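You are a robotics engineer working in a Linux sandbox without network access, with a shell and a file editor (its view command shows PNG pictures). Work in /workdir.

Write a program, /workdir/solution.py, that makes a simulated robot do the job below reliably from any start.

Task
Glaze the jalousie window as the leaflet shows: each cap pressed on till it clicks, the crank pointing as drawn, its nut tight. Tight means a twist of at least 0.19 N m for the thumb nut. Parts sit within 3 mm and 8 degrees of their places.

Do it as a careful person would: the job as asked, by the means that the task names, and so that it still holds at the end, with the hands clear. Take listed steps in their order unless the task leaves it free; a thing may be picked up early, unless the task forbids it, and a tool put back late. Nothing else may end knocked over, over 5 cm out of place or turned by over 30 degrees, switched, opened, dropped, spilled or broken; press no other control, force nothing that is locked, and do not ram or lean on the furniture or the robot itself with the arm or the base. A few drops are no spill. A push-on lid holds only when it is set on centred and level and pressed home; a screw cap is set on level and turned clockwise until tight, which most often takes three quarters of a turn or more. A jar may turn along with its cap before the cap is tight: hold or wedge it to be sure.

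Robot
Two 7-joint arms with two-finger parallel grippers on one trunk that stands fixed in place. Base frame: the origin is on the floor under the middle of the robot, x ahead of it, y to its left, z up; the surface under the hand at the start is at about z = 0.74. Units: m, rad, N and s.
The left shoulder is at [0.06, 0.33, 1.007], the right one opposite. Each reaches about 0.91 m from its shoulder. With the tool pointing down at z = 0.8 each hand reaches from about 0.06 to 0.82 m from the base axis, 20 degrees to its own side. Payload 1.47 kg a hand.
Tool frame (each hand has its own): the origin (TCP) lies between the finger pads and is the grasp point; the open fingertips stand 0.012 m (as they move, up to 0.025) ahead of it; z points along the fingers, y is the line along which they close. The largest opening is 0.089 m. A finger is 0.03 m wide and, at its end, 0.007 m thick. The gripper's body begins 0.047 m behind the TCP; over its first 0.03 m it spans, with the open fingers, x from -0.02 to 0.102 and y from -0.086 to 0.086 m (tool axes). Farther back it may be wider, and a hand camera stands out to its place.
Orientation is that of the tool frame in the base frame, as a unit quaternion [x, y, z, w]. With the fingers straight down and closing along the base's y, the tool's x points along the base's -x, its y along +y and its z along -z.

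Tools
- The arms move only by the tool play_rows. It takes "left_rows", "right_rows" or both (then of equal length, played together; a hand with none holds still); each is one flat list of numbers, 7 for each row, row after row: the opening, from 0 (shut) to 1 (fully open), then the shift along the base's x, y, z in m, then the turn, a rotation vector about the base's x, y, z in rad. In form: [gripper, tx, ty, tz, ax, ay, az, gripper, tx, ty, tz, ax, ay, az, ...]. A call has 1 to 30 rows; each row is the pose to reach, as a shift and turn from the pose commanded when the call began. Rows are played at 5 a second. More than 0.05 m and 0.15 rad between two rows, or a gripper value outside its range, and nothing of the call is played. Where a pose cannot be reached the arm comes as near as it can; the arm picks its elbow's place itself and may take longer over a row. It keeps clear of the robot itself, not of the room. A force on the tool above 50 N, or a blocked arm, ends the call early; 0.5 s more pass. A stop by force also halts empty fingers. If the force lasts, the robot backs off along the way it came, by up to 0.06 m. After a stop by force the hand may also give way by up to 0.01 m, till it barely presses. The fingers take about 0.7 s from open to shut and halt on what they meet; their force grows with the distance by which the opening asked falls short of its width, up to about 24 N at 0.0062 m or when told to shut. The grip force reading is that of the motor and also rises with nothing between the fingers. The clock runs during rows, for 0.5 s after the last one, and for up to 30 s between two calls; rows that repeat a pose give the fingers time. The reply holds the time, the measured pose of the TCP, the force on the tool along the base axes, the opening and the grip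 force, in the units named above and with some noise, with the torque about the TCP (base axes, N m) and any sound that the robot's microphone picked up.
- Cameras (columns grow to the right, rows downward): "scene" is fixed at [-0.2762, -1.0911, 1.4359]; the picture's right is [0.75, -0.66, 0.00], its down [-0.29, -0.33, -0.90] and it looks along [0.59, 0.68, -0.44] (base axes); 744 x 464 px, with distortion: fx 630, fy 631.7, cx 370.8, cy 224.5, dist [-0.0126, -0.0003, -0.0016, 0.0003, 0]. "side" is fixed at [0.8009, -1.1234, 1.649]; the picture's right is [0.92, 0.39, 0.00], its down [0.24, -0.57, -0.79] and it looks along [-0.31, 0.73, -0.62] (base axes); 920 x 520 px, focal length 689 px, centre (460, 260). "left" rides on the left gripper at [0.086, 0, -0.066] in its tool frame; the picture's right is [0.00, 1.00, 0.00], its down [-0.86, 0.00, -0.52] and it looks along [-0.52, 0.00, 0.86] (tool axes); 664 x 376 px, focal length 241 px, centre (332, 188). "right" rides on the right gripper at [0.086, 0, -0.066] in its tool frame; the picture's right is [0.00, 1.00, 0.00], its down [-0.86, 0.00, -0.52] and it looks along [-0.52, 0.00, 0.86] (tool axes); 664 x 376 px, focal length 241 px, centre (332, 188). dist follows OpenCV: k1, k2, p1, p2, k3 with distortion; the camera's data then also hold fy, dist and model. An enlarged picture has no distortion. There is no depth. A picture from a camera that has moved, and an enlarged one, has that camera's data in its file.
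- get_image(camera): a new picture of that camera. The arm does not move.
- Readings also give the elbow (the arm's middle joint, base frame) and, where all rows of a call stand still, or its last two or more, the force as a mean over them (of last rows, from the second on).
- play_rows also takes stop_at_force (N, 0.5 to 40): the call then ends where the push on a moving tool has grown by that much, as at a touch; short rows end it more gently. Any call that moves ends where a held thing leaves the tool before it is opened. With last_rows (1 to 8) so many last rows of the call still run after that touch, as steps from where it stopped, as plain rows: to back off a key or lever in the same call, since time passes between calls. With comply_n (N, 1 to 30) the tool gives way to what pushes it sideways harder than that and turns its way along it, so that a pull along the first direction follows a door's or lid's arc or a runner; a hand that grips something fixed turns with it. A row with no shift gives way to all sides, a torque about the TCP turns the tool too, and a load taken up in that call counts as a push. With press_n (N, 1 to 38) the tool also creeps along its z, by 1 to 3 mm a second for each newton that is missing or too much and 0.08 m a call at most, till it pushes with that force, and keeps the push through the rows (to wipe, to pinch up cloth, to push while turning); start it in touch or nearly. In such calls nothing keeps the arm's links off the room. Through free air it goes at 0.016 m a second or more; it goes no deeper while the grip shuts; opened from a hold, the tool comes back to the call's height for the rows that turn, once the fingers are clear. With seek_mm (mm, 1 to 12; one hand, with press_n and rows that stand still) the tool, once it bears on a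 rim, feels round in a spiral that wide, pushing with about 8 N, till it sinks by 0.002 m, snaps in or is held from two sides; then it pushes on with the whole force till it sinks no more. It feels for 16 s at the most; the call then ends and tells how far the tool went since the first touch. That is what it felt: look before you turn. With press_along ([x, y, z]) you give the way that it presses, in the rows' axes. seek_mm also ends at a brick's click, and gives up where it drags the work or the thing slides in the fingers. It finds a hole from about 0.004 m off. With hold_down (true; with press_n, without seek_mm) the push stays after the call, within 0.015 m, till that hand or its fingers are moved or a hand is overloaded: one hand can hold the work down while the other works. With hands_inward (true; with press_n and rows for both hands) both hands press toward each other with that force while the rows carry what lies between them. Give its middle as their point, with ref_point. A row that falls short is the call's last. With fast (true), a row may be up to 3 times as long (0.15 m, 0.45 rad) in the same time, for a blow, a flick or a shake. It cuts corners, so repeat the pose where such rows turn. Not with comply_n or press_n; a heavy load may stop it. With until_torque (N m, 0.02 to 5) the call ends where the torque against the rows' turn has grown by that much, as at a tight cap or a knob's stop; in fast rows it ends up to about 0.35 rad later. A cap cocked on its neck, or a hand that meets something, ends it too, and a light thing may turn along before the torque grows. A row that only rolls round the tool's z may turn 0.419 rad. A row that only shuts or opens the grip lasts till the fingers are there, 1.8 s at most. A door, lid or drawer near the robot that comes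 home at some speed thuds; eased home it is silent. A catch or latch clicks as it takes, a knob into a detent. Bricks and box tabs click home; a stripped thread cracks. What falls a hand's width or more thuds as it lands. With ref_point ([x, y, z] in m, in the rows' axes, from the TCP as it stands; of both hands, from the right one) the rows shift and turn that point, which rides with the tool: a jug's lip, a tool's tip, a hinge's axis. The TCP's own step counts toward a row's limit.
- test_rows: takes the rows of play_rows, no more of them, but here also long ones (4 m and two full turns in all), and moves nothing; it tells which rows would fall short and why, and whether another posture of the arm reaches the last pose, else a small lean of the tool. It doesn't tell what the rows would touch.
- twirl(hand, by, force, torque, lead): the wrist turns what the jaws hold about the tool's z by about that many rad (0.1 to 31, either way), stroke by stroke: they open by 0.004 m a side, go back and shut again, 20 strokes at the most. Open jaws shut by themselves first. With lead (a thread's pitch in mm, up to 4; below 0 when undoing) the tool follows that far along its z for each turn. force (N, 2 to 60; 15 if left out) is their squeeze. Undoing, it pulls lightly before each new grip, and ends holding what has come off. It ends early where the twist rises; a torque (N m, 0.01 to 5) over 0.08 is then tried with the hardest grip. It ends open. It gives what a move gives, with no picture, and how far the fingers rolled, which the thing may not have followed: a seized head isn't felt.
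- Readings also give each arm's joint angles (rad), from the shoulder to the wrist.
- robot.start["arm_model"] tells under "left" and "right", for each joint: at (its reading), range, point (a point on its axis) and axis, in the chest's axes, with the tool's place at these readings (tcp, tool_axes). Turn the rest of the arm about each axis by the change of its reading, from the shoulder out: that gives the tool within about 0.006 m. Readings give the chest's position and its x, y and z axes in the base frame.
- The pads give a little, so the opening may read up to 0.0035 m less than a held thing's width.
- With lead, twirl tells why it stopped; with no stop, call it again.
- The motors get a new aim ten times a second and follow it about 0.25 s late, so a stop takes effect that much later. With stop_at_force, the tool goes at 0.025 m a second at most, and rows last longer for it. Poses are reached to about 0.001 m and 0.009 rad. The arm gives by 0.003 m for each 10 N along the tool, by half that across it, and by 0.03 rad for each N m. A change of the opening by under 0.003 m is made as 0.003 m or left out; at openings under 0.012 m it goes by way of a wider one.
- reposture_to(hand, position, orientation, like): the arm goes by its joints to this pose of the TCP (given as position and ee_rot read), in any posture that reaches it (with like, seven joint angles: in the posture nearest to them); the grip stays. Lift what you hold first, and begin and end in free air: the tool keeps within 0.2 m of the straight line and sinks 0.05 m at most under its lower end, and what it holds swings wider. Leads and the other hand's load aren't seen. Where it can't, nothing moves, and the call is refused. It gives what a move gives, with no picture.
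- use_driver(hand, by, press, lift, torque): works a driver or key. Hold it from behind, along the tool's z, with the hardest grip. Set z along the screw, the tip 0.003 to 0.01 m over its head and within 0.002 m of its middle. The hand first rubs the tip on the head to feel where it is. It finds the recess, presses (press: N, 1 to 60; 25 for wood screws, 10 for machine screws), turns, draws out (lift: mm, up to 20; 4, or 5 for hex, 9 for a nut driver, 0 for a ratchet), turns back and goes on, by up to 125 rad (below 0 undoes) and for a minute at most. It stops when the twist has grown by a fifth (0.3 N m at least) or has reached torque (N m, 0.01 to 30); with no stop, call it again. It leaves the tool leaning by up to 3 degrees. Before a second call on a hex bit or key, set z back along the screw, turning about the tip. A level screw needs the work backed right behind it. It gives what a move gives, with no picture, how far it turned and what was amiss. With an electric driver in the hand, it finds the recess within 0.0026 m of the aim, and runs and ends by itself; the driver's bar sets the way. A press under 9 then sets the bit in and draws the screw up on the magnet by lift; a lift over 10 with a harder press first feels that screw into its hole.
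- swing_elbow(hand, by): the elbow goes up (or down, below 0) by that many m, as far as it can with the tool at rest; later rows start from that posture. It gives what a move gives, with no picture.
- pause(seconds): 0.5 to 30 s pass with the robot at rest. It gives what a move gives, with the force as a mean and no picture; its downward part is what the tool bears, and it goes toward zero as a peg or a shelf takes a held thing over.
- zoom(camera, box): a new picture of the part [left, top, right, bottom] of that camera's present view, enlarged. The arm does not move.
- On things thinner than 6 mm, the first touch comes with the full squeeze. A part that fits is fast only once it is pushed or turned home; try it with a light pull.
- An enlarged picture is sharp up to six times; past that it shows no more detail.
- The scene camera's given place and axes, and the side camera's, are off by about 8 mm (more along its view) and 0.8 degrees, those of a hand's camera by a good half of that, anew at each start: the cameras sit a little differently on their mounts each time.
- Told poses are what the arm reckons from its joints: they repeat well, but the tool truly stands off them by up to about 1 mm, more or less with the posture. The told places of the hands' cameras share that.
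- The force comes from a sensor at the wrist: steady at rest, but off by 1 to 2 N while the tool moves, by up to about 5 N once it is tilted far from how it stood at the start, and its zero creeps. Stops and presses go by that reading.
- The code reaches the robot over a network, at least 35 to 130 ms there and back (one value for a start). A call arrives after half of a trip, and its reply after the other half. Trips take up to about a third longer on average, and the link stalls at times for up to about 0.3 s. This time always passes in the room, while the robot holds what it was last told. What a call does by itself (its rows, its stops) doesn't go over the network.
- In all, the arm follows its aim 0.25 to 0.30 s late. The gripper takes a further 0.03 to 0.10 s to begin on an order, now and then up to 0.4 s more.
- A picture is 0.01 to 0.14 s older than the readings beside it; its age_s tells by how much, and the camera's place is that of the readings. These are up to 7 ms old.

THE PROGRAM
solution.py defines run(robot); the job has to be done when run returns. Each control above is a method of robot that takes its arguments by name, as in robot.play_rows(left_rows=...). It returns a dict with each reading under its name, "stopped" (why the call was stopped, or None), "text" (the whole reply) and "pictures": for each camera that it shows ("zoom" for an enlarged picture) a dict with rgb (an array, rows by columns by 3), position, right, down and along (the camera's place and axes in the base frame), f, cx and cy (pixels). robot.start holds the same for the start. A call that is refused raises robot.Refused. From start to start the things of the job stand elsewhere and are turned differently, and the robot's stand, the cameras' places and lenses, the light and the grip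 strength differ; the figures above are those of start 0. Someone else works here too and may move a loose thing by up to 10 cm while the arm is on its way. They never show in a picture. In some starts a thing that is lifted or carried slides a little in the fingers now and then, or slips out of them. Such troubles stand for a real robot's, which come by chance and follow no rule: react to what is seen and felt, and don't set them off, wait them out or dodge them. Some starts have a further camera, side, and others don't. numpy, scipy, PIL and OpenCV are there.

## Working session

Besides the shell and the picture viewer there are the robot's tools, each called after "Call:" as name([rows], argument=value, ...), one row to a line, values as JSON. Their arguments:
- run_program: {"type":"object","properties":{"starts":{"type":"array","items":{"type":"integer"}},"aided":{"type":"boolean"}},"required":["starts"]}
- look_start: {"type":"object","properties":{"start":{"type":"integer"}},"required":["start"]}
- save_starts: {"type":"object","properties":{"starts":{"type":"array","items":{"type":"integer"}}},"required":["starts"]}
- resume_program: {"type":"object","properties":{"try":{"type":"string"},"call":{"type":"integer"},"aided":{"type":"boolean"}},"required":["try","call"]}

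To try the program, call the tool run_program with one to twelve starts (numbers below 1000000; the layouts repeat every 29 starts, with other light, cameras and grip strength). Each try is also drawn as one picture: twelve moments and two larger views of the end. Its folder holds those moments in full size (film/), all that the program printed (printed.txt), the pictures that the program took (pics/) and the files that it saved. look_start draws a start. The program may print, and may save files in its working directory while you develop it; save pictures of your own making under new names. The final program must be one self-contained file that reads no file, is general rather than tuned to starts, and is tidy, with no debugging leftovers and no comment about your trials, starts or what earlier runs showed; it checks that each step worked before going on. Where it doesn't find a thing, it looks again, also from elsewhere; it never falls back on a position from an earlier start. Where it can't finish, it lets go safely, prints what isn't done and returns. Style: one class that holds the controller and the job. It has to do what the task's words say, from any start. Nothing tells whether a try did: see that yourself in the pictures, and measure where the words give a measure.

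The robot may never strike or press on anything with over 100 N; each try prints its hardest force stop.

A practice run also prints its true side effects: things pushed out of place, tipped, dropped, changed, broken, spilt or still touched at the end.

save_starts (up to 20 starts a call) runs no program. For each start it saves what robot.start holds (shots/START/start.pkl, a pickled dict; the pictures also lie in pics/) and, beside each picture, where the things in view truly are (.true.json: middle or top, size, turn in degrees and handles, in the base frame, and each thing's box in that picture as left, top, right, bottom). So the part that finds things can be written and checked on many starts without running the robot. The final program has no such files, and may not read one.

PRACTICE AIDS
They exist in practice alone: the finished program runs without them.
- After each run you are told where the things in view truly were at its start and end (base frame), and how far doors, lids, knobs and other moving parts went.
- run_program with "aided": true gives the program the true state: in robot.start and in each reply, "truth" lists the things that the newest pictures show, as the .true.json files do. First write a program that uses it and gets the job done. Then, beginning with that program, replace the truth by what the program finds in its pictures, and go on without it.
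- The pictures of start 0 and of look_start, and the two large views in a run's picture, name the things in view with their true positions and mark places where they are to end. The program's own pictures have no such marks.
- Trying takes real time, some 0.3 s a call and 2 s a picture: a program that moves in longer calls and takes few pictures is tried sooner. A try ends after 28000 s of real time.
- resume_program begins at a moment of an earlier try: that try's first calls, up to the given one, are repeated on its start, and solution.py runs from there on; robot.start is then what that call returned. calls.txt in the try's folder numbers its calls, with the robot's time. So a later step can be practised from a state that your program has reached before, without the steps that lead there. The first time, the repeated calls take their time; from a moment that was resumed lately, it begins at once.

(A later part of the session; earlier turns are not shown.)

```bash
cd /workdir && sed -n 1,330p src/f_job.py
```

```text
    # ------------------------------------------------------------ planning

    def seat_room(self, hand, held, width, seats, relief):
        """Of these places for a held part, the one that leaves the hand most room, and that room."""
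        tools = [seat @ inverse(held) for seat in seats]
        rooms = [hand_room(relief, tool, width + 0.008) if self.reaches(hand, tool) else 0 for tool in tools]
        return seats[int(np.argmax(rooms))], max(rooms)

    def shuns(self, tool):
        """Whether the hand has had trouble at about this pose."""
        return any(distance(tool, other) < 0.008 and abs(tool - other).max() < 0.25 for other in self.shunned)

    def plan_grasp(self, hand, part, relief, suits=lambda g: True, limit=np.inf):
        """The best grasp, cheaper than limit, that the hand reaches, has room for, and that suits what follows."""
        best = None
        if np.linalg.norm(part.place[:3, 3] - self.shoulder[hand]) > 0.97:
            return None
        for g in grasps(part.kind, part.lie):
            if g.cost >= limit:
                break
            tool = part.place @ g.tool
            if not (self.reaches(hand, tool) and suits(g)) or self.shuns(tool):
                continue
            for gap, penalty in ((0.007, 0), (0.004, 1), (0.0025, 3)):
                cost = g.cost + penalty + 0.1 * abs(self.wrist_roll(hand, tool)) + (np.inf, 9, 3, 0.7, 0)[
                    hand_room(relief, tool, g.across + 2 * gap)]
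                if cost < limit:
                    best, limit = Record(hand=hand, part=part, grasp=g, opening=g.across + 2 * gap, cost=cost), cost
        return best

    def suiting(self, hand, kind, seats, relief):
        """A test of whether a grasp lets the hand put the part on one of the seats."""
        known = {}

        def suits(g):
            if kind == "nut" and (g.pitch or g.slide):
                return False
            if g.pitch > 45 * DEG or abs(g.slide) > 0.005 or g.floor > 0.005 or abs(g.skew) > 15 * DEG:
                return False
            key = g.held.round(4).tobytes()
            if key not in known:
                known[key] = self.seat_room(hand, g.held, g.width, seats, relief)[1] >= 2
            return known[key]
        return suits

    def plan_direct(self, parts, seats):
        """The best way to take one of the parts so that it can go straight to one of the seats, or None."""
        best = None
        for part in parts:
            relief = self.relief(part)
            for hand in ("right", "left"):
                best = self.plan_grasp(hand, part, relief, self.suiting(hand, part.kind, seats, relief),
                                       6 if best is None else best.cost - 0.3) or best
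        return best

    def plan_any(self, parts):
        plans = [self.plan_grasp(hand, part, self.relief(part)) for part in parts for hand in SIDE]
        return min(filter(None, plans), key=lambda p: p.cost + 4 * (p.hand == "left"), default=None)

    def drags(self, part, relief):
        """The ways in which the fingertips can slide a part over the table, toward the open first."""
        points = apply(part.place, SHAPES[part.kind].points)
        open_table = cv2.distanceTransform((relief[0] <= 1000 * self.table).astype(np.uint8), cv2.DIST_L2, 5)

        def clearance(way):
            return min(0.03, open_table[tuple(relief_cells(points + way).T)].min() / 1000)

        def fits(hand, g, way, least):
            tools = [shift(*k * way) @ part.place @ g.tool for k in np.linspace(1, 0, 1 + int(np.linalg.norm(way) / 0.012))]
            tips_it = part.place[:3, :3] @ g.off @ unit(way) > 0.001
            return not tips_it and self.reaches(hand, tools[0]) and all(hand_room(relief, p, g.opening) >= least for p in tools)

        holds = list(islice(((hand, g) for g, hand in product(fingertip_holds(part.kind, part.lie), ("right", "left"))
                             if not self.shuns(part.place @ g.tool) and fits(hand, g, 0 * UP, 1)), 100))
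        ways = [length * turn(z=k * 22.5 * DEG)[0] for length, k in product((0.015, 0.03, 0.055), range(16))]
        for way in sorted(ways, key=lambda way: 0.1 * way[1] + 0.03 * np.linalg.norm(way) - clearance(way)):
            if all(clearance(k * way) > min(clearance(0 * UP), 0.004) for k in (0.25, 0.5, 0.75, 1)):
                yield from islice((Record(hand=hand, part=part, grasp=g, opening=g.opening, way=way)
                                   for least, (hand, g) in product((3, 2, 1), holds) if fits(hand, g, way, least)), 1)

    def plan_drag(self, part, limit):
        """The way to slide a part after which it is gripped best, at a cost under limit; or None."""
        relief, best = self.relief(part), None
        for drag in islice(self.drags(part, relief), 20):
            if best is None and limit == np.inf:
                best = drag
            there = Record(kind=part.kind, place=shift(*drag.way) @ part.place, lie=part.lie)
            for hand in ("right", "left"):
                plan = self.plan_grasp(hand, there, relief, limit=limit - 1)
                if plan is not None:
                    best, limit = drag, plan.cost
        return best

    def free_places(self, hand, relief):
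        """Places on the open table where the hand can set its part down, the roomiest and nearest first."""
        part = self.load[hand]
        half = 0.029 * (part.kind == "crank")
        spots = [(x, y) for x, y in product(np.arange(half - 0.135, 0.2, 0.02), np.arange(-0.54, 0.55, 0.02)) if abs(y) > 0.25]
        for margin in (0.036, 0.022):
            patch = grid([half + margin, margin, 0], 9) + 0.002 * UP
            for x, y in sorted(spots, key=lambda s: np.hypot(s[0] + 0.04, s[1] + 0.2)):
                for yaw in np.array([0, 180, 30, -150, -30, 150, 60, -120, 90, -90, -60, 120]) * DEG:
                    middle = self.frame @ flat(x, y, 0, yaw)
                    place = middle @ shift(-half)
                    if room(relief, apply(middle, patch)) and self.seat_room(hand, part.held, part.width, [place], relief)[1] >= 3:
                        yield place

    def free_place(self, hand, seats=None):
        """A free place for the hand's part, if possible one where it can be righted or taken for the seats; or None."""
        relief, kind, g = self.relief(), self.load[hand].kind, self.load[hand].grasp
        if seats is not None:
            wishes = {h: {"limit": 3 - RIGHTING_GAIN} if g.lie else {"limit": 3.5, "suits": self.suiting(h, kind, seats, relief)}
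                      for h in SIDE}
            for place in islice(self.free_places(hand, relief), 300):
                there = Record(kind=kind, place=place @ g.rest, lie=g.lie)
                if any(self.plan_grasp(h, there, relief, **wishes[h]) for h in SIDE):
                    return place
        return next(self.free_places(hand, relief), None)

    # ------------------------------------------------------------ taking and setting down

    def forget(self, part):
        for parts in (self.loose, self.racked, self.fitted):
            parts[:] = [p for p in parts if p is not part]

    def come_down(self, plan):
        """Checks that the part still lies there and brings the fingers down to it; returns the part's place."""
        hand, part, g = plan.hand, plan.part, plan.grasp
        self.make_way(OTHER[hand])
        self.grip[hand] = plan.opening / WIDEST
        screens, relief, tool = self.solids(part), self.relief(part), part.place @ g.tool
        points = apply(part.place, SHAPES[part.kind].points)
        points = points[points[:, 2] > self.table + 0.01]
        hovers = [p for p in (raised(tool, h) for h in (0.035, 0.06, 0.09, 0.12, 0.16)) if hand_room(relief, p, plan.opening) >= 3]
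        clear = [p for p in hovers if blocked(points, (p @ CAMERA_MOUNT)[:3, 3],
                                              screens + moved(p, finger_solids(plan.opening, 0.003))).mean() < 0.2]
        self.travel(hand, clear[0] if clear else self.overhead(hand, points.mean(0), 0.28))
        view = self.look_at(hand, part.kind, part.place)
        found = fit_lying(view, part.kind, part.place, screens)
        tool = found.place @ g.tool
        unmoved = found.merit > 0.19 and distance(found.place, part.place) < 0.005
        still_free = found.merit > 0.26 and hand_room(relief, tool, plan.opening) >= 2
        if not (unmoved or still_free) or share_in_sight(view, part.kind, found) < 0.3:
            raise Trouble(f"a {part.kind} is no longer where it lay")
        if not clear:
            self.travel(hand, raised(tool, 0.16))
        self.settle(hand, raised(tool, 0.035 if hand_room(relief, tool, plan.opening) >= 3 else self.tool(hand)[2, 3] - tool[2, 3]))
        if self.feel(hand, tool, 5) and self.tool(hand)[2, 3] > tool[2, 3] + 0.003:
            self.shunned.append(tool)
            raise Trouble(f"the fingers touched something on the way down to a {part.kind}")
        return found.place

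    def take(self, plan, ready=False):
        """Grips a part that lies on the table and lifts it off; ready tells that the grasp suits the part's seat."""
        hand, part, g = plan.hand, plan.part, plan.grasp
        tool = self.come_down(plan) @ g.tool
        held = inverse(self.tool(hand)) @ tool @ g.held
        self.set_grip(hand, 0)
        width = self.opening(hand)
        if not g.width - 0.005 < width < g.across + 0.004:
            self.set_grip(hand, plan.opening)
            self.shunned.append(tool)
            raise Trouble(f"the fingers did not shut on the {part.kind}")
        held[1, 3] = g.held[1, 3]
        square = width < g.width + 0.0013
        self.forget(part)
        self.load[hand] = Record(kind=part.kind, held=held, width=g.width if square else width, origin=self.tool(hand),
                                 grasp=g, ready=ready and square, troubles=0)
        self.move(hand, raised(self.tool(hand), 0.03))

    def drag(self, plan):
        """Slides a part over the table, with the fingertips pressed on its top."""
        hand, place = plan.hand, self.come_down(plan)
        start = self.tool(hand)
        self.play(hand, [shift(*part * plan.way) @ start for part in np.clip(np.arange(-6, 16) / 14, 0, 1)],
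                  press_n=4, press_along=[0, 0, -1])
        self.forget(plan.part)
        self.last_seen.append(place[:3, 3] + plan.way)
        self.scan(hand, self.last_seen[-1], 0.33)

    def take_any(self, wanted):
        """Takes a wanted part in whatever way is best, sliding it into the open first if need be."""
        for drags_left in (3, 2, 1, 0):
            parts = list(filter(wanted, self.loose))
            plan = self.plan_any(parts)
            cost = np.inf if plan is None else plan.cost
            drag = drags_left and cost > 5 and next(filter(None, (self.plan_drag(part, cost) for part in parts)), None)
            if not drag:
                break
            self.drag(drag)
        if plan is None:
            raise Trouble("no part that is needed is in sight and in reach")
        self.take(plan)

    def check_load(self, hand, view):
        """Measures how the small part sits between the fingers."""
        part, tool = self.load[hand], self.tool(hand)
        place = tool @ part.held
        view.screens = moved(tool, finger_solids(part.width, -0.0008))
        pads = flat(*apply(tool, (0, 0, tip_of(part.width) - 0.006)), lean_and_spin(tool[:3, :3])[1])
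        shape = SHAPES[part.kind]
        shape = Record(**{**vars(shape), "crease": shape.crease & (part.kind != "cap")})
        sigmas = {"cap": [0.002, 0.0005, 0.002, 0.004, 0.04, 0.004], "crank": [0.002, 0.0005, 0.002, 0.015, 0.04, 0.06],
                  "nut": [0.002, 0.00005, 0.001, 0.005, 0.03, 0]}[part.kind]
        found = fit([view], shape, place, sigmas, (0.005, 0.002, 0.001, 0.0006),
                    tries=grid([0.004, 0, 0.004, 0, 0.15, 0.09 * (part.kind == "crank")], 7), pivot=pads)
        if found.merit < (0.08 if part.kind == "nut" else 0.15):
            raise Trouble(f"the {part.kind} does not sit in the fingers as it should")
        part.held = inverse(tool) @ found.place

    def height(self, hand, seat):
        """How far the held part is over its seat."""
        return (self.tool(hand) @ self.load[hand].held)[2, 3] - seat[2, 3]

    def lower(self, hand, seat, height, force, step=0.001):
        """Lowers the held part toward this height over its seat, till it bears; returns the height that it got to."""
        self.feel(hand, raised(seat, height) @ inverse(self.load[hand].held), force, step)
        return self.height(hand, seat)

    def let_go(self, hand, rise=0.035):
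        """Opens the fingers a little and takes the hand up off what it held."""
        self.load.pop(hand, None)
        self.set_grip(hand, max(0.02, self.opening(hand) + 0.011))
        self.move(hand, raised(self.tool(hand), rise))

    def put_back(self, hand):
        """Takes the held part back to where it came from."""
        origin, rise = self.load[hand].origin, 0.04 + 0.07 * self.carries_slat(hand)
        self.travel(hand, raised(origin, rise))
        self.feel(hand, origin, 4)
        self.last_seen.append(origin[:3, 3])
        self.let_go(hand, rise)

    def set_down(self, hand, seats=None):
        """Puts the small part in the hand on the open table, and looks from aside how it has come to lie."""
        part = self.load[hand]
        for _ in range(3):
            place = self.free_place(hand, seats)
            if place is None:
                break
            self.travel(hand, raised(place, 0.04) @ inverse(part.held))
            if self.lower(hand, place, -0.008, 2.5, 0.002) < 0.012:
                aside = unit(self.tool(hand)[:3, 0] * (1, 1, 0))
                self.last_seen.append(place[:3, 3])
                self.let_go(hand)
                self.scan(hand, place[:3, 3] - np.copysign(0.1, aside[0]) * aside, 0.33)
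                return
            self.obstacles.append(rod(*(self.tool(hand) @ part.held)[:2, 3], (self.table, self.table + 0.035), 0.04))
        self.put_back(hand)
        raise Trouble(f"there is no free place for the {part.kind}")

    def shut_in(self, part):
        """Whether the part lies in or behind the frame, where the slats would keep the hand from it."""
        x, y, _ = apply(inverse(self.frame), part.place[:3, 3])
        return x > -FRAME_HALF[0] and abs(y) < FRAME_HALF[1]

    def clear_frame(self):
        """Moves the small parts that the slats would shut in to the open table."""
        while self.load or any(map(self.shut_in, self.loose)):
            if not self.load:
                self.take_any(self.shut_in)
            self.set_down(*self.load)

    def fitted_at(self, kind, place):
        return next((part for part in self.fitted if part.kind == kind and distance(part.place, place) < 0.01), None)

    # ------------------------------------------------------------ slats

    def take_slat(self, colour, seat):
        """Lifts a slat of this colour out of the holder with the left hand, gripped so that it can go on to seat."""
        slat = next(s for s in self.racked if s.colour == colour)
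        for pitch in np.arange(20, 46, 5) * DEG:
            g = grasp(0, 0, pitch, 0, SLAT_HEIGHT - 0.041, 0.006)
            if all(self.stretch("left", raised(p, 0.14) @ g.tool) < ARM_STRETCH - 0.005 for p in (slat.place, seat)):
                break
        self.grip["left"] = 0.021 / WIDEST
        self.travel("left", raised(slat.place, 0.11) @ g.tool)
        view = self.look("left")
        found = max((fit([view], slat_row([0]), slat.place @ shift(x), [0.004, 0.004, 0.0005, 0.01, 0.002, 0.02],
                         (0.006, 0.003, 0.0015), self.solids(slat), grid([0.005, 0.004, 0, 0, 0, 0.02], 5),
                         slat.place @ shift(z=SLAT_HEIGHT)) for x in (0, -0.011, 0.011)),
                    key=lambda f: f.merit - 4 * distance(f.place, slat.place))
        if found.merit < 0.22 or distance(found.place, slat.place) > 0.018 or slat_colour(view, found.place) != colour:
            raise Trouble(f"the {colour} slat is no longer where it stood")
        place = flat(*apply(found.place, (0, 0, SLAT_HEIGHT))[:2], slat.place[2, 3], yaw_of(found.place))
        self.settle("left", raised(place, 0.05) @ g.tool)
        if self.feel("left", place @ g.tool, 5):
            raise Trouble("the fingers touched something on the way down to a slat")
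        self.set_grip("left", 0)
        if not 0.002 < self.opening("left") < 0.009:
            self.set_grip("left", 0.021)
            raise Trouble("the fingers did not shut on the slat")
        self.forget(slat)
        self.load["left"] = Record(kind="slat", held=g.held, width=0.006, origin=self.tool("left"), offset=slat.offset,
                                   troubles=0)
        self.move("left", raised(self.tool("left"), 0.05), step=0.015)

    def slat_from_side(self, place, sags=(0, -0.012, 0.012, 0.024, 0.036)):
        """Where the right camera, from the side, sees a slat that is about one of the sags under place.

        The result is relative to the frame; None if no slat shows there.
        """
        view = self.look("right", apply(place, list(product((-0.135, 0.135), (0,), (-0.04, 0.11)))))
        view.screens += moved(self.tool("left"), [*finger_solids(self.opening("left"), 0.003), *HAND_BODY])
        frame = self.sight_frame([view], place)
        place = frame @ inverse(self.frame) @ place
        found = max((fit([view], SHAPES["slat"], guess, [0.006, 0.001, 0.008, 0.005, 0.08, 0.005], (0.016, 0.005, 0.002),
                         moved(frame, FRAME_BULK), grid([0.008, 0, 0.008, 0, 0.1, 0], 9), guess @ shift(z=0.08))
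                     for guess in (raised(place, -sag) for sag in sags)), key=lambda f: f.merit - 3 * distance(f.place, place))
        return inverse(frame) @ found.place if found.merit > 0.2 else None

    def locate_slat(self, frame):
        """Measures how the slat hangs in the fingers; frame is where the left hand finds the frame."""
        slat = self.load["left"]
        seen = self.slat_from_side(self.frame @ inverse(frame) @ self.tool("left") @ slat.held)
        if seen is None:
            raise Trouble("the slat does not sit in the fingers as it should")
        known = inverse(frame) @ self.tool("left") @ slat.held
        known[:3, :3] = known[:3, :3] @ turn(y=rotation_between(known, seen)[1])
        known[(0, 2), 3] = seen[(0, 2), 3]
        slat.held = inverse(self.tool("left")) @ frame @ known

    def feel_in(self, slot):
        """Lines the slat up over its slot by both cameras, and lowers it down the clips' channels till it stands."""
        slat, over, mouth = self.load["left"], shift(0, SLOTS[slot], CLIP_TOP), CLIP_TOP - SLAT_SEAT
        self.travel("left", self.frame @ raised(over, 0.045) @ inverse(slat.held))
        frame = self.sight_frame([self.look("left")], self.frame @ over)
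        for height in (0.014, 0.006):
            self.locate_slat(frame)
```

```bash
cd /workdir && sed -n 331,640p src/f_job.py; cat hooks.py full.py lib.py
```

```text
            if self.feel("left", frame @ raised(over, height) @ inverse(slat.held), 6, 0.005):
                raise Trouble("the slat has met the clips before it was lined up")
        self.settle("left", frame @ raised(over, 0.006) @ inverse(slat.held))
        seat = frame @ shift(0, SLOTS[slot], SLAT_SEAT)
        if self.lower("left", seat, mouth - 0.012, 5, 0.002) > mouth - 0.009:
            raise Trouble("the slat does not go into the clips")
        self.lower("left", seat, 0.008, 10, 0.005)
        for force in (5, 10, 15):
            self.lower("left", seat, -0.006, force, 0.0015)
            self.locate_slat(frame)
            if self.height("left", seat) < 0.004:
                return
        raise Trouble("the slat does not go down its slot")

    def fit_slat(self, slot):
        """Takes a slat to its slot and puts it in, with the right camera watching from the side."""
        seat = self.frame @ shift(0, SLOTS[slot], SLAT_SEAT)
        axes = turn(x=40 * DEG) @ upright(0, CAMERA_SLANT)
        if not self.carries_slat("left"):
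            self.clear_frame()
        if self.tool("left")[1, 3] < seat[1, 3] - 0.01:
            self.make_way("left")
        self.grip["right"] = 1.0
        self.travel("right", self.frame @ pose((0, SLOTS[slot] - 0.33, 0.33) - axes @ CAMERA_MOUNT[:3, 3], axes))
        if not self.fitted_at("slat", seat):
            if not self.load:
                self.take_slat(SLAT_COLOURS[slot], seat)
            offset = self.load["left"].offset
            try:
                self.feel_in(slot)
            except Slip as slip:
                print(f"{slip}; it may have dropped into its slot")
            self.fitted.append(Record(kind="slat", place=seat, offset=offset))
            self.let_go("left", 0.09)
        seen = self.slat_from_side(seat, [0])
        if seen is None or distance(self.frame @ seen, seat) > 0.005:
            self.forget(self.fitted_at("slat", seat))
            raise Trouble("the slat does not stand in its slot")

    # ------------------------------------------------------------ caps, crank and nut

    def fetch(self, kind, seats):
        """Takes a part so that it can go on one of the seats; returns the hand.

        A part that cannot be taken that way where and how it lies is first set down anew.
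        """
        for _ in range(8):
            if not self.load:
                plan = self.plan_direct([part for part in self.loose if part.kind == kind and not part.lie], seats)
                if plan is None:
                    self.take_any(lambda part: part.kind == kind)
                else:
                    self.take(plan, ready=True)
            hand, = self.load
            if self.load[hand].ready:
                return hand
            self.set_down(hand, seats)
        raise Trouble(f"the {kind} cannot be gripped the right way")

    def aim(self, hand, seats, shape, mount, top):
        """Holds the part beside the shape that stands at mount, top high, and measures both; returns its seat."""
        part, relief = self.load[hand], self.relief()
        seat = self.seat_room(hand, part.held, part.width, seats, relief)[0]
        over = raised(seat, self.table + top + 0.012 - seat[2, 3]) @ inverse(part.held)
        points = apply(mount, shape.points)
        tip = np.array([*seat[:2, 3], self.table + top])

        def hidden(tool):
            screens = moved(tool @ part.held, SHAPES[part.kind].solids) + moved(tool, finger_solids(part.width))
            return (blocked(points[points[:, 2] > tip[2] - 0.02], (tool @ CAMERA_MOUNT)[:3, 3], screens).mean().round(1)
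                    + (hand_room(relief, tool, part.width) < 3))

        self.travel(hand, min((shift(*x * unit(over[:2, 0]) + y * over[:2, 1]) @ over
                               for x, y in ((-0.026, 0), (-0.015, 0.024), (-0.015, -0.024), (0, 0))), key=hidden))
        frame = self.sight_frame([self.look(hand)], pose(tip))
        corners = apply(self.tool(hand) @ part.held, SHAPES[part.kind].points)
        view = self.look(hand, np.vstack([*(corners + offset for offset in grid([0.006] * 3, 2)), tip + grid([0.018, 0.018, 0], 2)]))
        self.check_load(hand, view)
        correction = frame @ inverse(self.frame)
        screens = [s for p in self.fitted for s in moved(correction @ p.place, SHAPES[p.kind].solids)]
        screens += moved(self.tool(hand) @ part.held, SHAPES[part.kind].solids)
        found = fit([view], shape, correction @ mount, [0.001, 0.001, 0.0003, 0.002, 0.002, 0.002], (0.003, 0.001, 0.0006),
                    screens, grid([0.0015, 0.0015, 0, 0, 0, 0], 5), pose(tip))
        return (found.place @ inverse(mount) if found.merit > 0.15 else correction) @ seat

    def put_on(self, hand, seat, rim, force, near):
        """Puts the held part on over a rim that high above its seat, and lets go; returns it as a fitted part.

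        Where it bears, it is pressed with force and felt round till it clicks or, unless it is a cap, is near its seat.
        """
        part, clicks = self.load[hand], self.clicks
        try:
            self.settle(hand, raised(seat, rim + 0.004) @ inverse(part.held))
            height = self.lower(hand, seat, -0.004, 3)
            for _ in range(3):
                if self.clicks > clicks or height < near and part.kind != "cap":
                    break
                self.play(hand, [self.tool(hand)] * 8, press_n=force, seek_mm=3, press_along=[0, 0, -1])
                height = self.height(hand, seat)
            if self.clicks == clicks and height > near:
                raise Trouble(f"the {part.kind} does not go on")
            seat = flat(*(self.tool(hand) @ part.held)[:2, 3], seat[2, 3], yaw_of(seat))
        except Slip as slip:
            print(f"{slip}; it may have dropped into place")
        self.fitted.append(Record(kind=part.kind, place=seat, hand=hand, tool=seat @ inverse(part.held), clicks_before=clicks))
        self.let_go(hand)
        return self.fitted[-1]

    def confirm(self, part):
        """Looks whether a part is on the window where it was left; returns its place."""
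        hand, over = part.hand, raised(part.tool, 0.04)
        self.grip[hand] = 0.036 / WIDEST
        if distance(self.tool(hand), over) > 0.012:
            self.make_way(OTHER[hand])
            self.travel(hand, over)
        elif self.opening(hand) < 0.028:
            self.move(hand, over)
        view = self.look_at(hand, part.kind, part.place)
        screens = [s for p in self.fitted if p is not part and p.kind != "slat" for s in moved(p.place, SHAPES[p.kind].solids)]
        swing = 0.12 * (part.kind == "crank")
        found = fit([view], SHAPES[part.kind], part.place, [0.002, 0.002, 0.004, 0.05, 0.08, 0.08 * (part.kind != "nut")],
                    (0.005, 0.002, 0.001), screens, grid([0.002, 0.002, 0.006, 0, swing, swing], 5))
        if found.merit < 0.17:
            self.forget(part)
            raise Trouble(f"the {part.kind} is not where it was put")
        return found.place

    def press_home(self, cap):
        """Presses a cap down with the tips of the shut fingers, till it clicks or bears a hard push at its seat."""
        hand, relief = cap.hand, self.relief(cap)
        top = apply(cap.place, (0, 0, CAP_HEIGHT))
        for pitch, heading in product(np.arange(0, 41, 10) * DEG, np.array([0, 45, -45, 90, -90]) * DEG):
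            axes = upright(heading, pitch)
            tool = pose(top - axes @ (-0.013 * (pitch > 0), 0, tip_of(0)), axes)
            if self.reaches(hand, tool) and hand_room(relief, raised(tool, 0.002), 0) >= 2:
                self.grip[hand] = 0.0
                self.travel(hand, raised(tool, 0.015))
                self.feel(hand, raised(tool, -0.02), 24, 0.0012)
                depth = tool[2, 3] - self.tool(hand)[2, 3]
                self.move(hand, raised(tool, 0.03))
                if depth > 0.005:
                    self.forget(cap)
                if self.clicks > cap.clicks_before or -0.001 < depth < 0.005:
                    return
                break
        raise Trouble("the cap has not clicked")

    def fit_cap(self, side, slot):
        """Sets a cap on its clip and presses it till it clicks."""
        mount = self.frame @ shift(0, SLOTS[slot])
        place = mount @ shift(side * CLIP_X, 0, CAP_SEAT)
        cap = self.fitted_at("cap", place)
        if cap is None:
            seats = [place, place @ flat(0, 0, 0, np.pi)]
            hand = self.fetch("cap", seats)
            cap = self.put_on(hand, self.aim(hand, seats, CLIPS[side], mount, CLIP_TOP), CLIP_TOP - CAP_SEAT, 16, 0.004)
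        self.confirm(cap)
        if self.clicks == cap.clicks_before:
            self.press_home(cap)
            self.confirm(cap)

    def turn_crank(self, crank, seen, yaw):
        """Grips the crank on the spindle, where it was seen, and turns it to this yaw within its play."""
        hand, held = crank.hand, inverse(crank.tool) @ crank.place
        start, crank.place = (flat(*crank.place[:3, 3], angle) for angle in (yaw_of(seen), yaw))
        crank.tool = crank.place @ inverse(held)
        self.settle(hand, raised(start, 0.03) @ inverse(held))
        if not self.feel(hand, start @ inverse(held), 5):
            self.set_grip(hand, 0)
            self.feel(hand, crank.tool, 8, until_torque=0.2)
        self.let_go(hand)

    def fit_crank(self):
        """Sets the crank on the spindle's hexagon, pointing as drawn."""
        place = self.frame @ flat(*SPINDLE, CRANK_SEAT, CRANK_YAW)
        crank = self.fitted_at("crank", place)
        if crank is None:
            hand = self.fetch("crank", [place])
            crank = self.put_on(hand, self.aim(hand, [place], STEM, self.frame, SPINDLE_TOP), SPINDLE_TOP - CRANK_SEAT, 10, 0.003)
        for allowed in (2.5 * DEG, 4 * DEG, 5 * DEG):
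            seen = self.confirm(crank)
            if abs(wrap(yaw_of(seen) - yaw_of(place))) < allowed:
                return
            self.turn_crank(crank, seen, yaw_of(place))
        raise Trouble("the crank does not point as drawn")

    def roll(self, hand, angle, step=0.41, **options):
        """Turns the upright tool clockwise on the spot; returns why it stopped."""
        here, count = self.tool(hand), int(abs(angle) / step) + 1
        return self.play(hand, [pose(here[:3, 3], turn(z=-angle * part) @ here[:3, :3])
                                for part in np.arange(1, count + 1) / count], **options)

    def new_hold(self, hand, point, joint):
        """Opens the fingers round the nut, rolls back till the wrist is at this angle, and shuts them again."""
        self.set_grip(hand, 0.034)
        self.roll(hand, joint + SIDE[hand] * self.reading[hand + "_joint angles"][6])
        self.settle(hand, flat(*point, lean_and_spin(self.tool(hand)[:3, :3])[1]) @ pose(axes=FINGERS_DOWN))
        self.set_grip(hand, 0)
        if abs(self.opening(hand) - 0.024) > 0.004:
            raise Trouble("the fingers did not shut on the nut")

    def twist_nut(self, hand, point, torque):
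        """Takes a new hold and turns slowly; returns whether the twist has risen to torque."""
        self.new_hold(hand, point, 0)
        return "torque" in (self.roll(hand, 1.2, 0.045, until_torque=torque) or "")

    def run_nut_down(self, hand, point):
        """Turns the nut down, stroke by stroke, till it bears hard on the crank."""
        for _ in range(20):
            self.new_hold(hand, point, -2.2)
            if self.roll(hand, 4.4, until_torque=0.08) and self.twist_nut(hand, point, NUT_AIM):
                return
        raise Trouble("the nut turns without coming tight")

    def fit_nut(self):
        """Sets the nut on the spindle and turns it down till it is tight."""
        seats = [self.frame @ flat(*SPINDLE, NUT_SEAT, k * 30 * DEG) for k in range(12)]
        nut = self.fitted_at("nut", seats[0])
        if nut is None:
            hand = self.fetch("nut", seats)
            nut = self.put_on(hand, self.aim(hand, seats, STEM, self.frame, SPINDLE_TOP), SPINDLE_TOP - NUT_SEAT, 6, 0.008)
        self.confirm(nut)
        hand, point = nut.hand, nut.place[:3, 3] + 0.029 * UP
        if self.feel(hand, pose(point, self.tool(hand)[:3, :3]), 5):
            raise Trouble("the fingers touched something on the way down to the nut")
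        self.run_nut_down(hand, point)
        for _ in range(2):
            tight = self.twist_nut(hand, point, NUT_AIM)
        tight = tight or self.twist_nut(hand, point, NUT_TIGHT + 0.02)
        nut.tool = self.tool(hand)
        self.let_go(hand)
        if self.confirm(nut)[2, 3] > nut.place[2, 3] + 0.005 or not tight:
            raise Trouble("the nut is not tight")

    # ------------------------------------------------------------ the job

    def raise_hands(self):
        """Lifts both hands off the work, and takes an empty one out of the other's way."""
        for hand in SIDE:
            if hand not in self.load and not self.grip[hand]:
                self.set_grip(hand, self.opening(hand) + 0.012)
            height = self.travel_level(hand) - self.tool(hand)[2, 3]
            if height > 0.005:
                self.feel(hand, raised(self.tool(hand), height), 20, 0.01)
        for hand in sorted(set(SIDE) - set(self.load), key=lambda h: -SIDE[h] * self.tool(h)[1, 3]):
            if SIDE[hand] * (self.tool(hand)[1, 3] - self.tool(OTHER[hand])[1, 3]) < 0.3:
                self.make_way(hand)

    def recover(self):
        """After trouble: gives up a hold that has failed too often, and forgets where the loose things lie."""
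        self.troubles += 1
        self.raise_hands()
        for hand, part in list(self.load.items()):
            part.troubles += 1
            if part.kind == "slat" and part.troubles > 2:
                self.put_back(hand)
            elif part.kind != "slat" and part.troubles > 1:
                self.set_down(hand)
        if not self.load:
            self.last_seen = [part.place[:3, 3] for part in self.loose] + self.last_seen
            self.loose, self.racked, self.obstacles = [], [], []

    def take_stock(self):
        """Looks for whatever is not known."""
        if self.frame is None:
            self.find_window()
        if not self.load:
            if self.count("slat") < len(SLOTS):
                self.find_slats()
            self.survey()

    def clear_hands(self):
        """Puts back what is still held and takes both hands away from the window."""
        self.raise_hands()
        for hand in list(self.load):
            self.put_back(hand)
        for hand in SIDE:
            self.make_way(hand)

    def attempt(self, task, step):
        """Does a step, anew after trouble; returns whether it is done."""
        for tried in range(8):
            try:
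                if tried:
                    self.recover()
                self.take_stock()
                step()
                return True
            except (Trouble, self.robot.Refused) as trouble:
                print(f"{task}: {trouble}")
        return False

    def glaze(self):
        steps = [("clearing the frame", self.clear_frame)]
        steps += [(f"slat {slot + 1}", partial(self.fit_slat, slot)) for slot in range(len(SLOTS))]
        steps += [(f"{'far' if side > 0 else 'near'} cap {slot + 1}", partial(self.fit_cap, side, slot))
                  for side in CAP_SIDES for slot in range(len(SLOTS))]
        steps += [("the crank", self.fit_crank), ("the thumb nut", self.fit_nut)]
        while steps and self.attempt(*steps[0]):
            steps.pop(0)
        for _ in range(3):
            try:
                self.clear_hands()
                break
            except (Trouble, self.robot.Refused) as trouble:
                print(f"clearing the hands: {trouble}")
        print("Not done: " + ", ".join(task for task, _ in steps) if steps else "The window is glazed.")


# ================= development hooks
import os,time,pickle,sys,traceback
np.set_printoptions(precision=1,suppress=True,linewidth=200)
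DEV=Record(n=0,t0=time.time(),views=[],g=None,calls=0,verbose=False)
def mm(T): return np.r_[T[:3,3]*1e3,Rotation.from_matrix(T[:3,:3]).as_rotvec()/DEG].round(1)
def dump(v): return dict(rgb=cv2.imencode('.png',v.rgb)[1],told=v.told,camera=v.camera,f=v.f,centre=v.centre,opening=v.opening)
def show(v,items,tag):
    im=(255*(v.rgb[...,::-1]/255.)**.7).astype('uint8').copy()
    for m,T,*scr in items:
        for u in project(v,apply(T,m.points[visible(v,m,T,*scr)])): cv2.circle(im,tuple((u*16).astype(int)),12,(0,0,255),-1,cv2.LINE_AA,4)
    cv2.putText(im,tag,(4,16),0,.55,(255,255,0),2);DEV.n+=1;os.makedirs('fit',exist_ok=True);cv2.imwrite(f'fit/{DEV.n:03d}.jpg',im);return DEV.n
class Spy:
    def __init__(s,r): s.r=r;s.start=r.start;s.Refused=r.Refused
    def __getattr__(s,n):
        def call(**k):
            o=getattr(s.r,n)(**k);DEV.calls+=1
            if n=='test_rows':
                if 'every row is in reach' not in o['text']: print(f'   [{DEV.calls}] test:',o['text'][:200])
            elif n not in('zoom','get_image'):
                if n=='reposture_to': print(f'   [{DEV.calls}] REPOSTURE',o[k['hand']+'_joint angles'])
                snd=[l for l in o['text'].split('\n') if any(w in l.lower() for w in('sound','click','thud','heard','crack','short'))]
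                if o.get('stopped') or snd or DEV.verbose or n=='twirl': print(f'   [{DEV.calls}] t={o.get("t")} {n}',{a:b for a,b in k.items() if 'rows' not in a},'STOP' if o.get('stopped') else '',o.get('stopped') or '',(o['text'] if DEV.verbose>1 or n=='twirl' else snd))
            return o
        return call
_recognise=recognise
def recognise(v,kind,spots,scr):
    t=time.time();r=_recognise(v,kind,spots,scr)
    n=show(v,[(SHAPES[kind],r.place,scr)] if r else [],f'{kind} {r and r.lie}')
    pickle.dump(dict(view=dump(v),kind=kind,spots=spots,screens=scr,vscreens=v.screens),open(f'fit/{n:03d}.pkl','wb'))
    print(f'   part#{n} {kind}',f'lie {r.lie} {mm(r.place)[[0,1,2]]} yaw {yaw_of(r.place@inverse(LIES[kind][r.lie].place))/DEG:.0f}' if r else f'none {mm(spots[0])[:2]}',f'{time.time()-t:.1f}s');return r
def save(g,name):
    pickle.dump({k:v for k,v in vars(g).items() if k not in('robot','reading')},open(f'{name}.pkl','wb'))
    print(f'== {name}: call {DEV.calls} t={g.reading["t"]:.0f} real={time.time()-DEV.t0:.0f}',flush=True)
def load(robot,f):
    g=Glazier.__new__(Glazier);vars(g).update(pickle.load(open(f,'rb')));g.robot=Spy(robot);g.reading=robot.start;return g

_LOG=open('log.txt','w')
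_print=print
def print(*a,**k): _print(*a,file=_LOG,flush=True)
_fit=fit
def fit(views,shape,place,sigmas,reaches,screens=(),tries=None,pivot=None):
    r=_fit(views,shape,place,sigmas,reaches,screens,tries,pivot);who=sys._getframe(1).f_code.co_name
    if who=='<genexpr>' and shape is SHAPES['slat']: who='side'
    if who not in('fit_lying','<genexpr>') or who=='fit_lying' and sys._getframe(2).f_code.co_name=='come_down':
        P=place if pivot is None else pivot
        n=show(views[-1],[(shape,r.place,screens)],f'{who} m{r.merit:.2f} n{r.seen}')
        print(f'   fit#{n} [{DEV.calls}] {who} m{r.merit:.2f} n{r.seen} d',mm(inverse(P)@r.place@inverse(place)@P))
        pickle.dump(dict(views=[dump(v) for v in views],place=place,found=r.place,pivot=pivot,screens=list(screens),vscreens=[v.screens for v in views]),open(f'fit/{n:03d}.pkl','wb'))
    return r
def desc(p):
    g=p.grasp;T=p.part.place@g.tool;return f"{p.part.kind} lie {p.part.lie} skew {g.skew/DEG:.0f} floor {g.floor*1e3:.0f} at {mm(p.part.place)[[0,1,5]]} {p.hand} cost {p.cost:.1f} pitch {g.pitch/DEG:.0f} slide {g.slide*1e3:.0f} w {g.width*1e3:.0f} open {p.opening*1e3:.0f} head {wrap(lean_and_spin(T[:3,:3])[1]+np.pi)/DEG:.0f}"
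_take=Glazier.take
def take(s,plan,ready=False):
    print(f' take [{DEV.calls}]','ready' if ready else 'any',desc(plan));_take(s,plan,ready);print('   lifted t=',s.reading['t'],round(s.opening(plan.hand)*1e3,1),s.reading[plan.hand+'_grasp_force'],s.reading[plan.hand+'_force'])
Glazier.take=take
def guarded(f):
    def run(robot):
        try: f(robot)
        except Exception: print(traceback.format_exc());_print(traceback.format_exc()[-300:])
        _print('real',round(time.time()-DEV.t0))
    return run
def truth(g,hand,*names):
    for t in g.robot.get_image(camera=hand).get('truth') or []:
        if any(n in t['name'] for n in names): print('   truth',t['name'],t['centre'],'yaw',t['yaw'],'tilt',t['tilt'],t['foot_top_z'])
_attempt=Glazier.attempt
def attempt(s,task,step):
    r=_attempt(s,task,step);save(s,task.replace(' ','_'));return r
Glazier.attempt=attempt
DEV.truth=None
_lower=Glazier.lower
def lower(s,hand,seat,height,force,step=.001):
    r=_lower(s,hand,seat,height,force,step)
    if s.load[hand].kind!='slat' or height<0 or r>height+.002: print(f'   [{DEV.calls}] lower to {height*1e3:.1f} f{force} -> {r*1e3:.1f}',mm(inverse(seat)@s.tool(hand)@s.load[hand].held),s.reading[hand+'_force'],'STOP' if s.reading['stopped'] else '')
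    return r
Glazier.lower=lower
_drag=Glazier.drag
def drag(s,plan):
    print(f' drag [{DEV.calls}]',plan.hand,plan.part.kind,mm(plan.part.place)[[0,1,5]],plan.way*1e3,round(plan.grasp.cost,2));_drag(s,plan)
Glazier.drag=drag
@guarded
def run(robot):
    Glazier(Spy(robot)).glaze()
import glob,pickle,time,sys,re,os,json
exec(''.join(open(f).read() for f in sorted(glob.glob('/workdir/src/[a-f]_*.py'))))
np.set_printoptions(precision=2,suppress=True,linewidth=200);cv2.setNumThreads(1)
def undump(d,vs=None):
    rgb=cv2.imdecode(d['rgb'],1);tool=d['told']@inverse(CAMERA_MOUNT)
    return Record(rgb=rgb,smooth=cv2.GaussianBlur(np.sqrt(255.0*rgb.astype(np.float32)),(0,0),0.8),told=d['told'],camera=d['camera'],tool=tool,f=d['f'],centre=d['centre'],opening=d['opening'],screens=moved(tool,finger_solids(d['opening'],.003)) if vs is None else vs)
def raw(r,n): return pickle.load(open(f'/workdir/runs/{r}/fit/{n:03d}.pkl','rb'))
def get(r,n):
    D=raw(r,n);return Record(**{**D,'view':undump(D['view'],D['vscreens'])})
def wide(r,n):
    D=raw(r,n);return undump(D['views'][0],D['vscreens'][0])
```

```bash
cd /workdir && ls runs | tail -30; sed -n 1,140p runs/048_start126/log.txt | cut -c1-190
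```

```text
043_start64
043_start69
043_start71
044_start87
044_start88
044_start89
044_start90
044_start91
044_start92
044_start93
044_start94
044_start95
044_start96
044_start97
044_start98
045_start97
046_start58
047_start60
048_start100
048_start101
048_start118
048_start119
048_start120
048_start122
048_start126
048_start127
048_start128
048_start129
048_start130
048_start99
   fit#1 [27] find_window m0.31 n1071 d [-1.4 -2.6 -2.3 -0.  -0.  -0.1]
   fit#2 [32] find_window m0.35 n1048 d [ 1.4  1.3  1.7  0.  -0.   0.2]
   fit#3 [35] find_holder m0.09 n445 d [ 2.1 -4.3 -0.   0.  -0.  -1.6]
   fit#4 [35] find_holder m0.38 n407 d [11.7  0.3 -0.2 -0.   0.  -1. ]
   fit#5 [35] find_holder m0.45 n409 d [12.4  0.4 -0.2 -0.   0.  -1. ]
   fit#6 [35] find_holder m0.42 n433 d [13.2  0.4 -0.2 -0.  -0.  -1. ]
   fit#7 [35] find_holder m0.38 n417 d [-0.3  0.2 -0.3 -0.  -0.  -1. ]
   fit#8 [35] find_holder m0.44 n424 d [ 0.4  0.4 -0.2 -0.  -0.  -1. ]
   fit#9 [35] find_holder m0.41 n445 d [ 1.2  0.4 -0.2 -0.  -0.  -1. ]
   fit#10 [35] find_holder m0.21 n423 d [-2.8  0.3 -0.  -0.   0.  -0.9]
   fit#11 [35] find_holder m0.44 n416 d [-11.6   0.4  -0.2  -0.   -0.   -1. ]
   fit#12 [35] find_holder m0.41 n443 d [-10.8   0.4  -0.2  -0.   -0.   -1. ]
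   fit#13 [35] find_holder m0.06 n566 d [ 2.1  3.9  0.  -0.   0.  -0.1]
   fit#14 [35] find_holder m0.06 n558 d [ 2.1  3.9  0.  -0.   0.  -0.1]
   fit#15 [35] find_holder m0.06 n552 d [ 2.1  3.9  0.  -0.   0.  -0.1]
   fit#16 [35] find_holder m0.06 n502 d [-2.9  3.9  0.  -0.   0.   0.1]
   fit#17 [35] find_holder m0.06 n493 d [-3.3  3.9  0.  -0.  -0.   0. ]
   fit#18 [35] find_holder m0.07 n488 d [-3.2  3.9  0.  -0.   0.   0. ]
   fit#19 [35] find_holder m0.04 n474 d [-1.1 -2.  -0.   0.   0.   0. ]
   fit#20 [35] find_holder m0.05 n475 d [-2.7 -2.  -0.   0.  -0.  -0. ]
   fit#21 [35] find_holder m0.05 n466 d [-2.5 -2.  -0.   0.  -0.  -0. ]
   fit#22 [35] find_holder m0.12 n379 d [-1.4  1.8 -0.  -0.  -0.  -0.7]
   fit#23 [35] find_holder m0.30 n407 d [10.3  1.3 -0.2 -0.   0.  -1. ]
   fit#24 [35] find_holder m0.38 n408 d [11.1  1.3 -0.2 -0.   0.  -1. ]
   fit#25 [35] find_holder m0.13 n398 d [-2.4  1.5 -0.1 -0.  -0.  -0.7]
   fit#26 [35] find_holder m0.30 n414 d [-1.6  1.2 -0.2 -0.  -0.  -0.9]
   fit#27 [35] find_holder m0.38 n418 d [-0.9  1.2 -0.3 -0.  -0.  -1. ]
   fit#28 [35] find_holder m0.08 n405 d [-2.5  1.5 -0.  -0.  -0.  -0.7]
   fit#29 [35] find_holder m0.31 n395 d [-13.6   1.3  -0.2  -0.   -0.   -0.9]
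   fit#30 [35] find_holder m0.22 n437 d [ 6.5  1.1 -0.  -0.  -0.  -0.8]
   fit#31 [40] sight_frame m0.36 n1104 d [ 0.4  0.2  0.4  0.  -0.1  0. ]
   part#32 crank lie 0 [ 474.3 -506.6  739.9] yaw -124 35.8s
   part#33 nut lie 0 [ 609.8 -367.6  739.8] yaw 0 9.6s
   part#34 cap lie 0 [ 632.6 -545.6  739.8] yaw -8 15.3s
   part#35 cap lie 0 [ 521.2 -125.6  739.8] yaw 138 14.9s
   part#36 cap lie 0 [ 563.5 -434.6  739.8] yaw 101 13.9s
   part#37 cap lie 0 [582.8   3.8 739.8] yaw 143 15.0s
   part#38 cap lie 0 [ 703.  -507.6  739.8] yaw 129 14.2s
   part#39 cap lie 0 [ 710.9 -414.6  739.8] yaw 115 13.4s
   part#40 cap lie 0 [ 568.6 -299.5  739.8] yaw 154 11.3s
   fit#41 [52] sight_frame m0.39 n553 d [ 0.2  0.8 -1.4 -0.  -0.  -0.1]
   part#42 cap lie 0 [ 414.6 -377.1  739.8] yaw 57 14.4s
 take [53] any cap lie 0 skew 0 floor 4 at [582.8   3.8 143.4] right cost 0.1 pitch 20 slide 0 w 20 open 34 head -37
   fit#43 [56] fit_lying m0.54 n92 d [ 0.5  0.4  0.1 -0.  -0.   0.3]
   lifted t= 88.3 20.0 27.9 [-0.4, 0.4, 0.0]
   [63] t=96.9 play_rows {'stop_at_force': 2.5} STOP stopped in row 23 (right hand): the force on the tool changed by as much as was asked; the commanded pose now lies on the row's line, as 
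   [63] lower to -8.0 f2.5 -> -0.0 [ 0.1  0.2 -0.   0.2  0.2  0.2] [-0.3, 0.3, 0.0] STOP
   fit#44 [69] sight_frame m0.41 n1084 d [ 0.1  0.7 -0.2  0.1  0.1 -0. ]
   part#45 cap lie 0 [ 509.5 -316.4  739.8] yaw 90 7.7s
 take [70] any cap lie 0 skew 0 floor 4 at [ 521.2 -125.6  138.3] right cost 0.7 pitch 30 slide 0 w 20 open 34 head 138
   fit#46 [73] fit_lying m0.63 n92 d [1.5 0.9 0.1 0.  0.  0.8]
   lifted t= 116.3 20.0 28.3 [0.2, 0.5, -0.4]
   [81] t=124.9 play_rows {'stop_at_force': 2.5} STOP stopped in row 23 (right hand): the force on the tool changed by as much as was asked; the commanded pose now lies on the row's line, as
   [81] lower to -8.0 f2.5 -> -0.1 [ 1.   0.7 -0.1  0.2  0.   0.4] [-0.3, 0.1, 0.3] STOP
   fit#47 [87] sight_frame m0.40 n681 d [-0.3  0.3 -0.3  0.   0.1 -0.1]
   part#48 cap lie 0 [ 449.4 -314.7  739.8] yaw 90 6.5s
== clearing_the_frame: call 88 t=131 real=344
   fit#49 [101] sight_frame m0.32 n960 d [-0.5  0.1 -1.4 -0.  -0.  -0.1]
   fit#50 [102] sight_frame m0.39 n879 d [ 0.1  0.1  0.2  0.  -0.1  0. ]
   fit#51 [102] side m0.27 n117 d [-0.9  0.2 -0.   0.  -0.2 -0. ]
   fit#52 [102] side m0.12 n123 d [ 7.4 -0.2 -2.4 -0.  -5.9 -0. ]
   fit#53 [102] side m0.14 n118 d [ 7.7  0.   5.5 -0.  -3.8 -0. ]
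   fit#54 [102] side m0.07 n119 d [ 6.9 -0.  -5.7 -0.  -0.6 -0. ]
   fit#55 [102] side m0.11 n114 d [-2.3 -0.  -0.  -0.   0.4 -0. ]
   fit#56 [104] sight_frame m0.38 n794 d [ 0.3  0.1  0.5  0.1 -0.1 -0. ]
   fit#57 [104] side m0.27 n111 d [ 0.5  0.4 -0.3  0.1  0.5  0. ]
   fit#58 [104] side m0.18 n117 d [ 8.   0.  -4.4  0.  -4.4 -0. ]
   fit#59 [104] side m0.12 n111 d [-3.2  0.1  7.3  0.  -2.7 -0. ]
   fit#60 [104] side m0.22 n114 d [13.2  0.1 -3.2  0.  -0.2 -0. ]
   fit#61 [104] side m0.11 n95 d [-0.6 -0.1 -8.  -0.  -2.6  0. ]
   [107] t=157.6 play_rows {'stop_at_force': 5} STOP stopped in row 8 (left hand): the force on the tool changed by as much as was asked; the commanded pose now lies on the row's line, as fa
   [107] lower to 95.6 f5 -> 105.7 [  1.1   0.1 105.7   0.   -0.7   0. ] [0.2, 0.5, -1.2] STOP
slat 1: the slat does not go into the clips
   fit#62 [115] sight_frame m0.32 n950 d [-0.4  0.1 -1.5 -0.  -0.  -0.1]
   fit#63 [116] sight_frame m0.39 n860 d [ 0.1  0.3  0.4  0.  -0.1  0. ]
   fit#64 [116] side m0.25 n117 d [-2.4  0.4 -0.4  0.1 -0.   0. ]
   fit#65 [116] side m0.19 n118 d [-2.5 -0.1 -9.2 -0.   1.3  0. ]
   fit#66 [116] side m0.14 n121 d [ 9.4 -0.   6.6 -0.  -3.5 -0. ]
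   fit#67 [116] side m0.13 n114 d [ 1.2 -0.1 -8.2 -0.   0.3  0. ]
   fit#68 [116] side m0.13 n114 d [ 1.1  0.   2.   0.   0.3 -0. ]
   fit#69 [118] sight_frame m0.39 n790 d [ 0.2  0.   0.6  0.1 -0.1  0. ]
   fit#70 [118] side m0.38 n111 d [0.1 0.4 0.2 0.1 0.  0. ]
   fit#71 [118] side m0.15 n114 d [ 8.7 -0.  -3.6 -0.  -5.5 -0. ]
   fit#72 [118] side m0.12 n109 d [-4.4  0.1  9.4  0.  -2.4  0. ]
   fit#73 [118] side m0.07 n100 d [ 0.2  0.  -4.2  0.   2.9 -0. ]
   fit#74 [118] side m0.11 n96 d [-1.9 -0.1 -7.8 -0.  -2.8  0. ]
   [123] t=176.2 play_rows {'stop_at_force': 5} STOP stopped in row 7 (left hand): the force on the tool changed by as much as was asked; the commanded pose now lies on the row's line, as fa
   [123] lower to 95.6 f5 -> 105.6 [  1.6  -0.3 105.6  -0.2  -0.7  -0.2] [-0.3, 0.6, -1.2] STOP
slat 1: the slat does not go into the clips
   fit#75 [131] sight_frame m0.32 n939 d [-0.5 -0.  -1.4 -0.1 -0.1 -0.1]
   fit#76 [132] sight_frame m0.39 n864 d [ 0.   0.1  0.6  0.  -0.1  0. ]
   fit#77 [132] side m0.25 n119 d [-1.8  0.2  0.3  0.1  0.1  0. ]
   fit#78 [132] side m0.13 n121 d [ 8.5 -0.1 -3.8 -0.  -5.3 -0. ]
   fit#79 [132] side m0.16 n117 d [-1.3  0.2  9.8  0.  -2.   0. ]
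   fit#80 [132] side m0.12 n115 d [-1.1 -0.  -7.4 -0.   0.   0. ]
   fit#81 [132] side m0.10 n113 d [-1.5  0.1  3.6  0.  -0.6  0. ]
   fit#82 [134] sight_frame m0.38 n794 d [ 0.1 -0.1  0.5  0.1 -0.1  0. ]
   fit#83 [134] side m0.28 n112 d [3.1 0.1 0.4 0.  0.1 0. ]
   fit#84 [134] side m0.14 n114 d [-2.1 -0.1 -6.2 -0.   2.9  0. ]
   fit#85 [134] side m0.25 n112 d [-0.6  0.3 11.5  0.1 -0.5  0. ]
   fit#86 [134] side m0.08 n99 d [-1.7 -0.  -5.1  0.   2.1 -0. ]
   fit#87 [134] side m0.10 n95 d [-1.  -0.  -9.1 -0.  -2.7  0. ]
   [139] t=193.2 play_rows {'stop_at_force': 5} STOP stopped in row 7 (left hand): the force on the tool changed by as much as was asked; the commanded pose now lies on the row's line, as fa
   [139] lower to 95.6 f5 -> 107.0 [  1.1   0.3 107.   -0.   -0.1  -0.1] [0.3, 0.5, -1.2] STOP
slat 1: the slat does not go into the clips
   [145] t=206.0 play_rows {'stop_at_force': 4} STOP stopped in row 22 (left hand): the force on the tool changed by as much as was asked; the commanded pose now lies on the row's line, as f
   fit#88 [151] find_holder m0.40 n448 d [-0.3  0.3 -0.3  0.  -0.  -0. ]
   fit#89 [151] find_holder m0.24 n429 d [-1.5  0.1 -0.1  0.  -0.  -0.9]
   fit#90 [151] find_holder m0.29 n448 d [-0.9  0.1 -0.1  0.  -0.  -0.9]
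   fit#91 [151] find_holder m0.22 n448 d [-3.5  0.2 -0.1  0.   0.  -0.9]
   fit#92 [151] find_holder m0.29 n439 d [-3.1  0.1 -0.2  0.  -0.  -1. ]
   fit#93 [151] find_holder m0.39 n448 d [-2.7  0.1 -0.3  0.  -0.  -1. ]
   fit#94 [151] find_holder m0.39 n448 d [-2.   0.2 -0.4  0.  -0.  -1.1]
   fit#95 [151] find_holder m0.22 n437 d [ 3.2 -0.3  0.   0.   0.  -1.1]
   fit#96 [151] find_holder m0.27 n444 d [ 4.  -0.3 -0.   0.  -0.  -1.1]
   fit#97 [151] find_holder m0.22 n444 d [ 4.7 -0.3 -0.   0.  -0.  -1.1]
   fit#98 [151] find_holder m0.08 n254 d [ 6.2  2.1 -0.  -0.  -0.   0.4]
   fit#99 [151] find_holder m0.07 n289 d [ 4.   0.  -0.  -0.   0.  -0.1]
   fit#100 [151] find_holder m0.07 n319 d [ 4.7  0.1 -0.  -0.   0.   0. ]
   fit#101 [151] find_holder m0.06 n277 d [-1.6  2.2 -0.  -0.  -0.   0.4]
   fit#102 [151] find_holder m0.07 n316 d [-1.3  0.6 -0.  -0.  -0.  -0.5]
   fit#103 [151] find_holder m0.07 n344 d [-1.1  0.6 -0.  -0.  -0.  -0.5]
   fit#104 [151] find_holder m0.06 n298 d [ 3.5  2.6  0.  -0.  -0.   0. ]
   fit#105 [151] find_holder m0.07 n326 d [-3.3  0.1 -0.  -0.  -0.   0.1]
   fit#106 [151] find_holder m0.07 n352 d [-3.4  0.1 -0.  -0.  -0.   0. ]
   fit#107 [151] find_holder m0.21 n446 d [-4.8  0.3 -0.1  0.   0.  -0.9]
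   fit#108 [151] find_holder m0.28 n415 d [ 9.5  0.2 -0.3  0.  -0.  -1.1]
   fit#109 [151] find_holder m0.18 n380 d [10.3  0.1 -0.2  0.  -0.  -1.1]
   fit#110 [151] find_holder m0.39 n447 d [-3.1  0.3 -0.4  0.  -0.  -1.1]
   fit#111 [151] find_holder m0.27 n423 d [-2.4  0.2 -0.3  0.  -0.  -1.1]
   fit#112 [151] find_holder m0.18 n386 d [-1.7  0.1 -0.2  0.  -0.  -1.1]
   fit#113 [151] find_holder m0.22 n444 d [ 3.6 -0.2 -0.   0.  -0.  -1.1]
   fit#114 [151] find_holder m0.16 n420 d [ 4.2 -0.3 -0.   0.   0.  -1. ]
   fit#115 [151] find_holder m0.08 n385 d [ 1.1 -0.4  0.  -0.   0.  -0.9]
   fit#116 [156] sight_frame m0.36 n1093 d [ 0.1  0.6  0.4  0.  -0.1  0. ]
   part#117 crank lie 0 [ 474.3 -506.4  739.9] yaw -124 7.2s
   part#118 nut lie 0 [ 609.8 -367.8  739.9] yaw 5 1.4s
   part#119 cap lie 0 [ 563.4 -434.8  739.8] yaw 101 3.2s
   part#120 cap lie 0 [ 632.5 -545.8  739.8] yaw -8 2.3s
   part#121 cap lie 0 [ 703.  -507.9  739.8] yaw 129 2.4s
```

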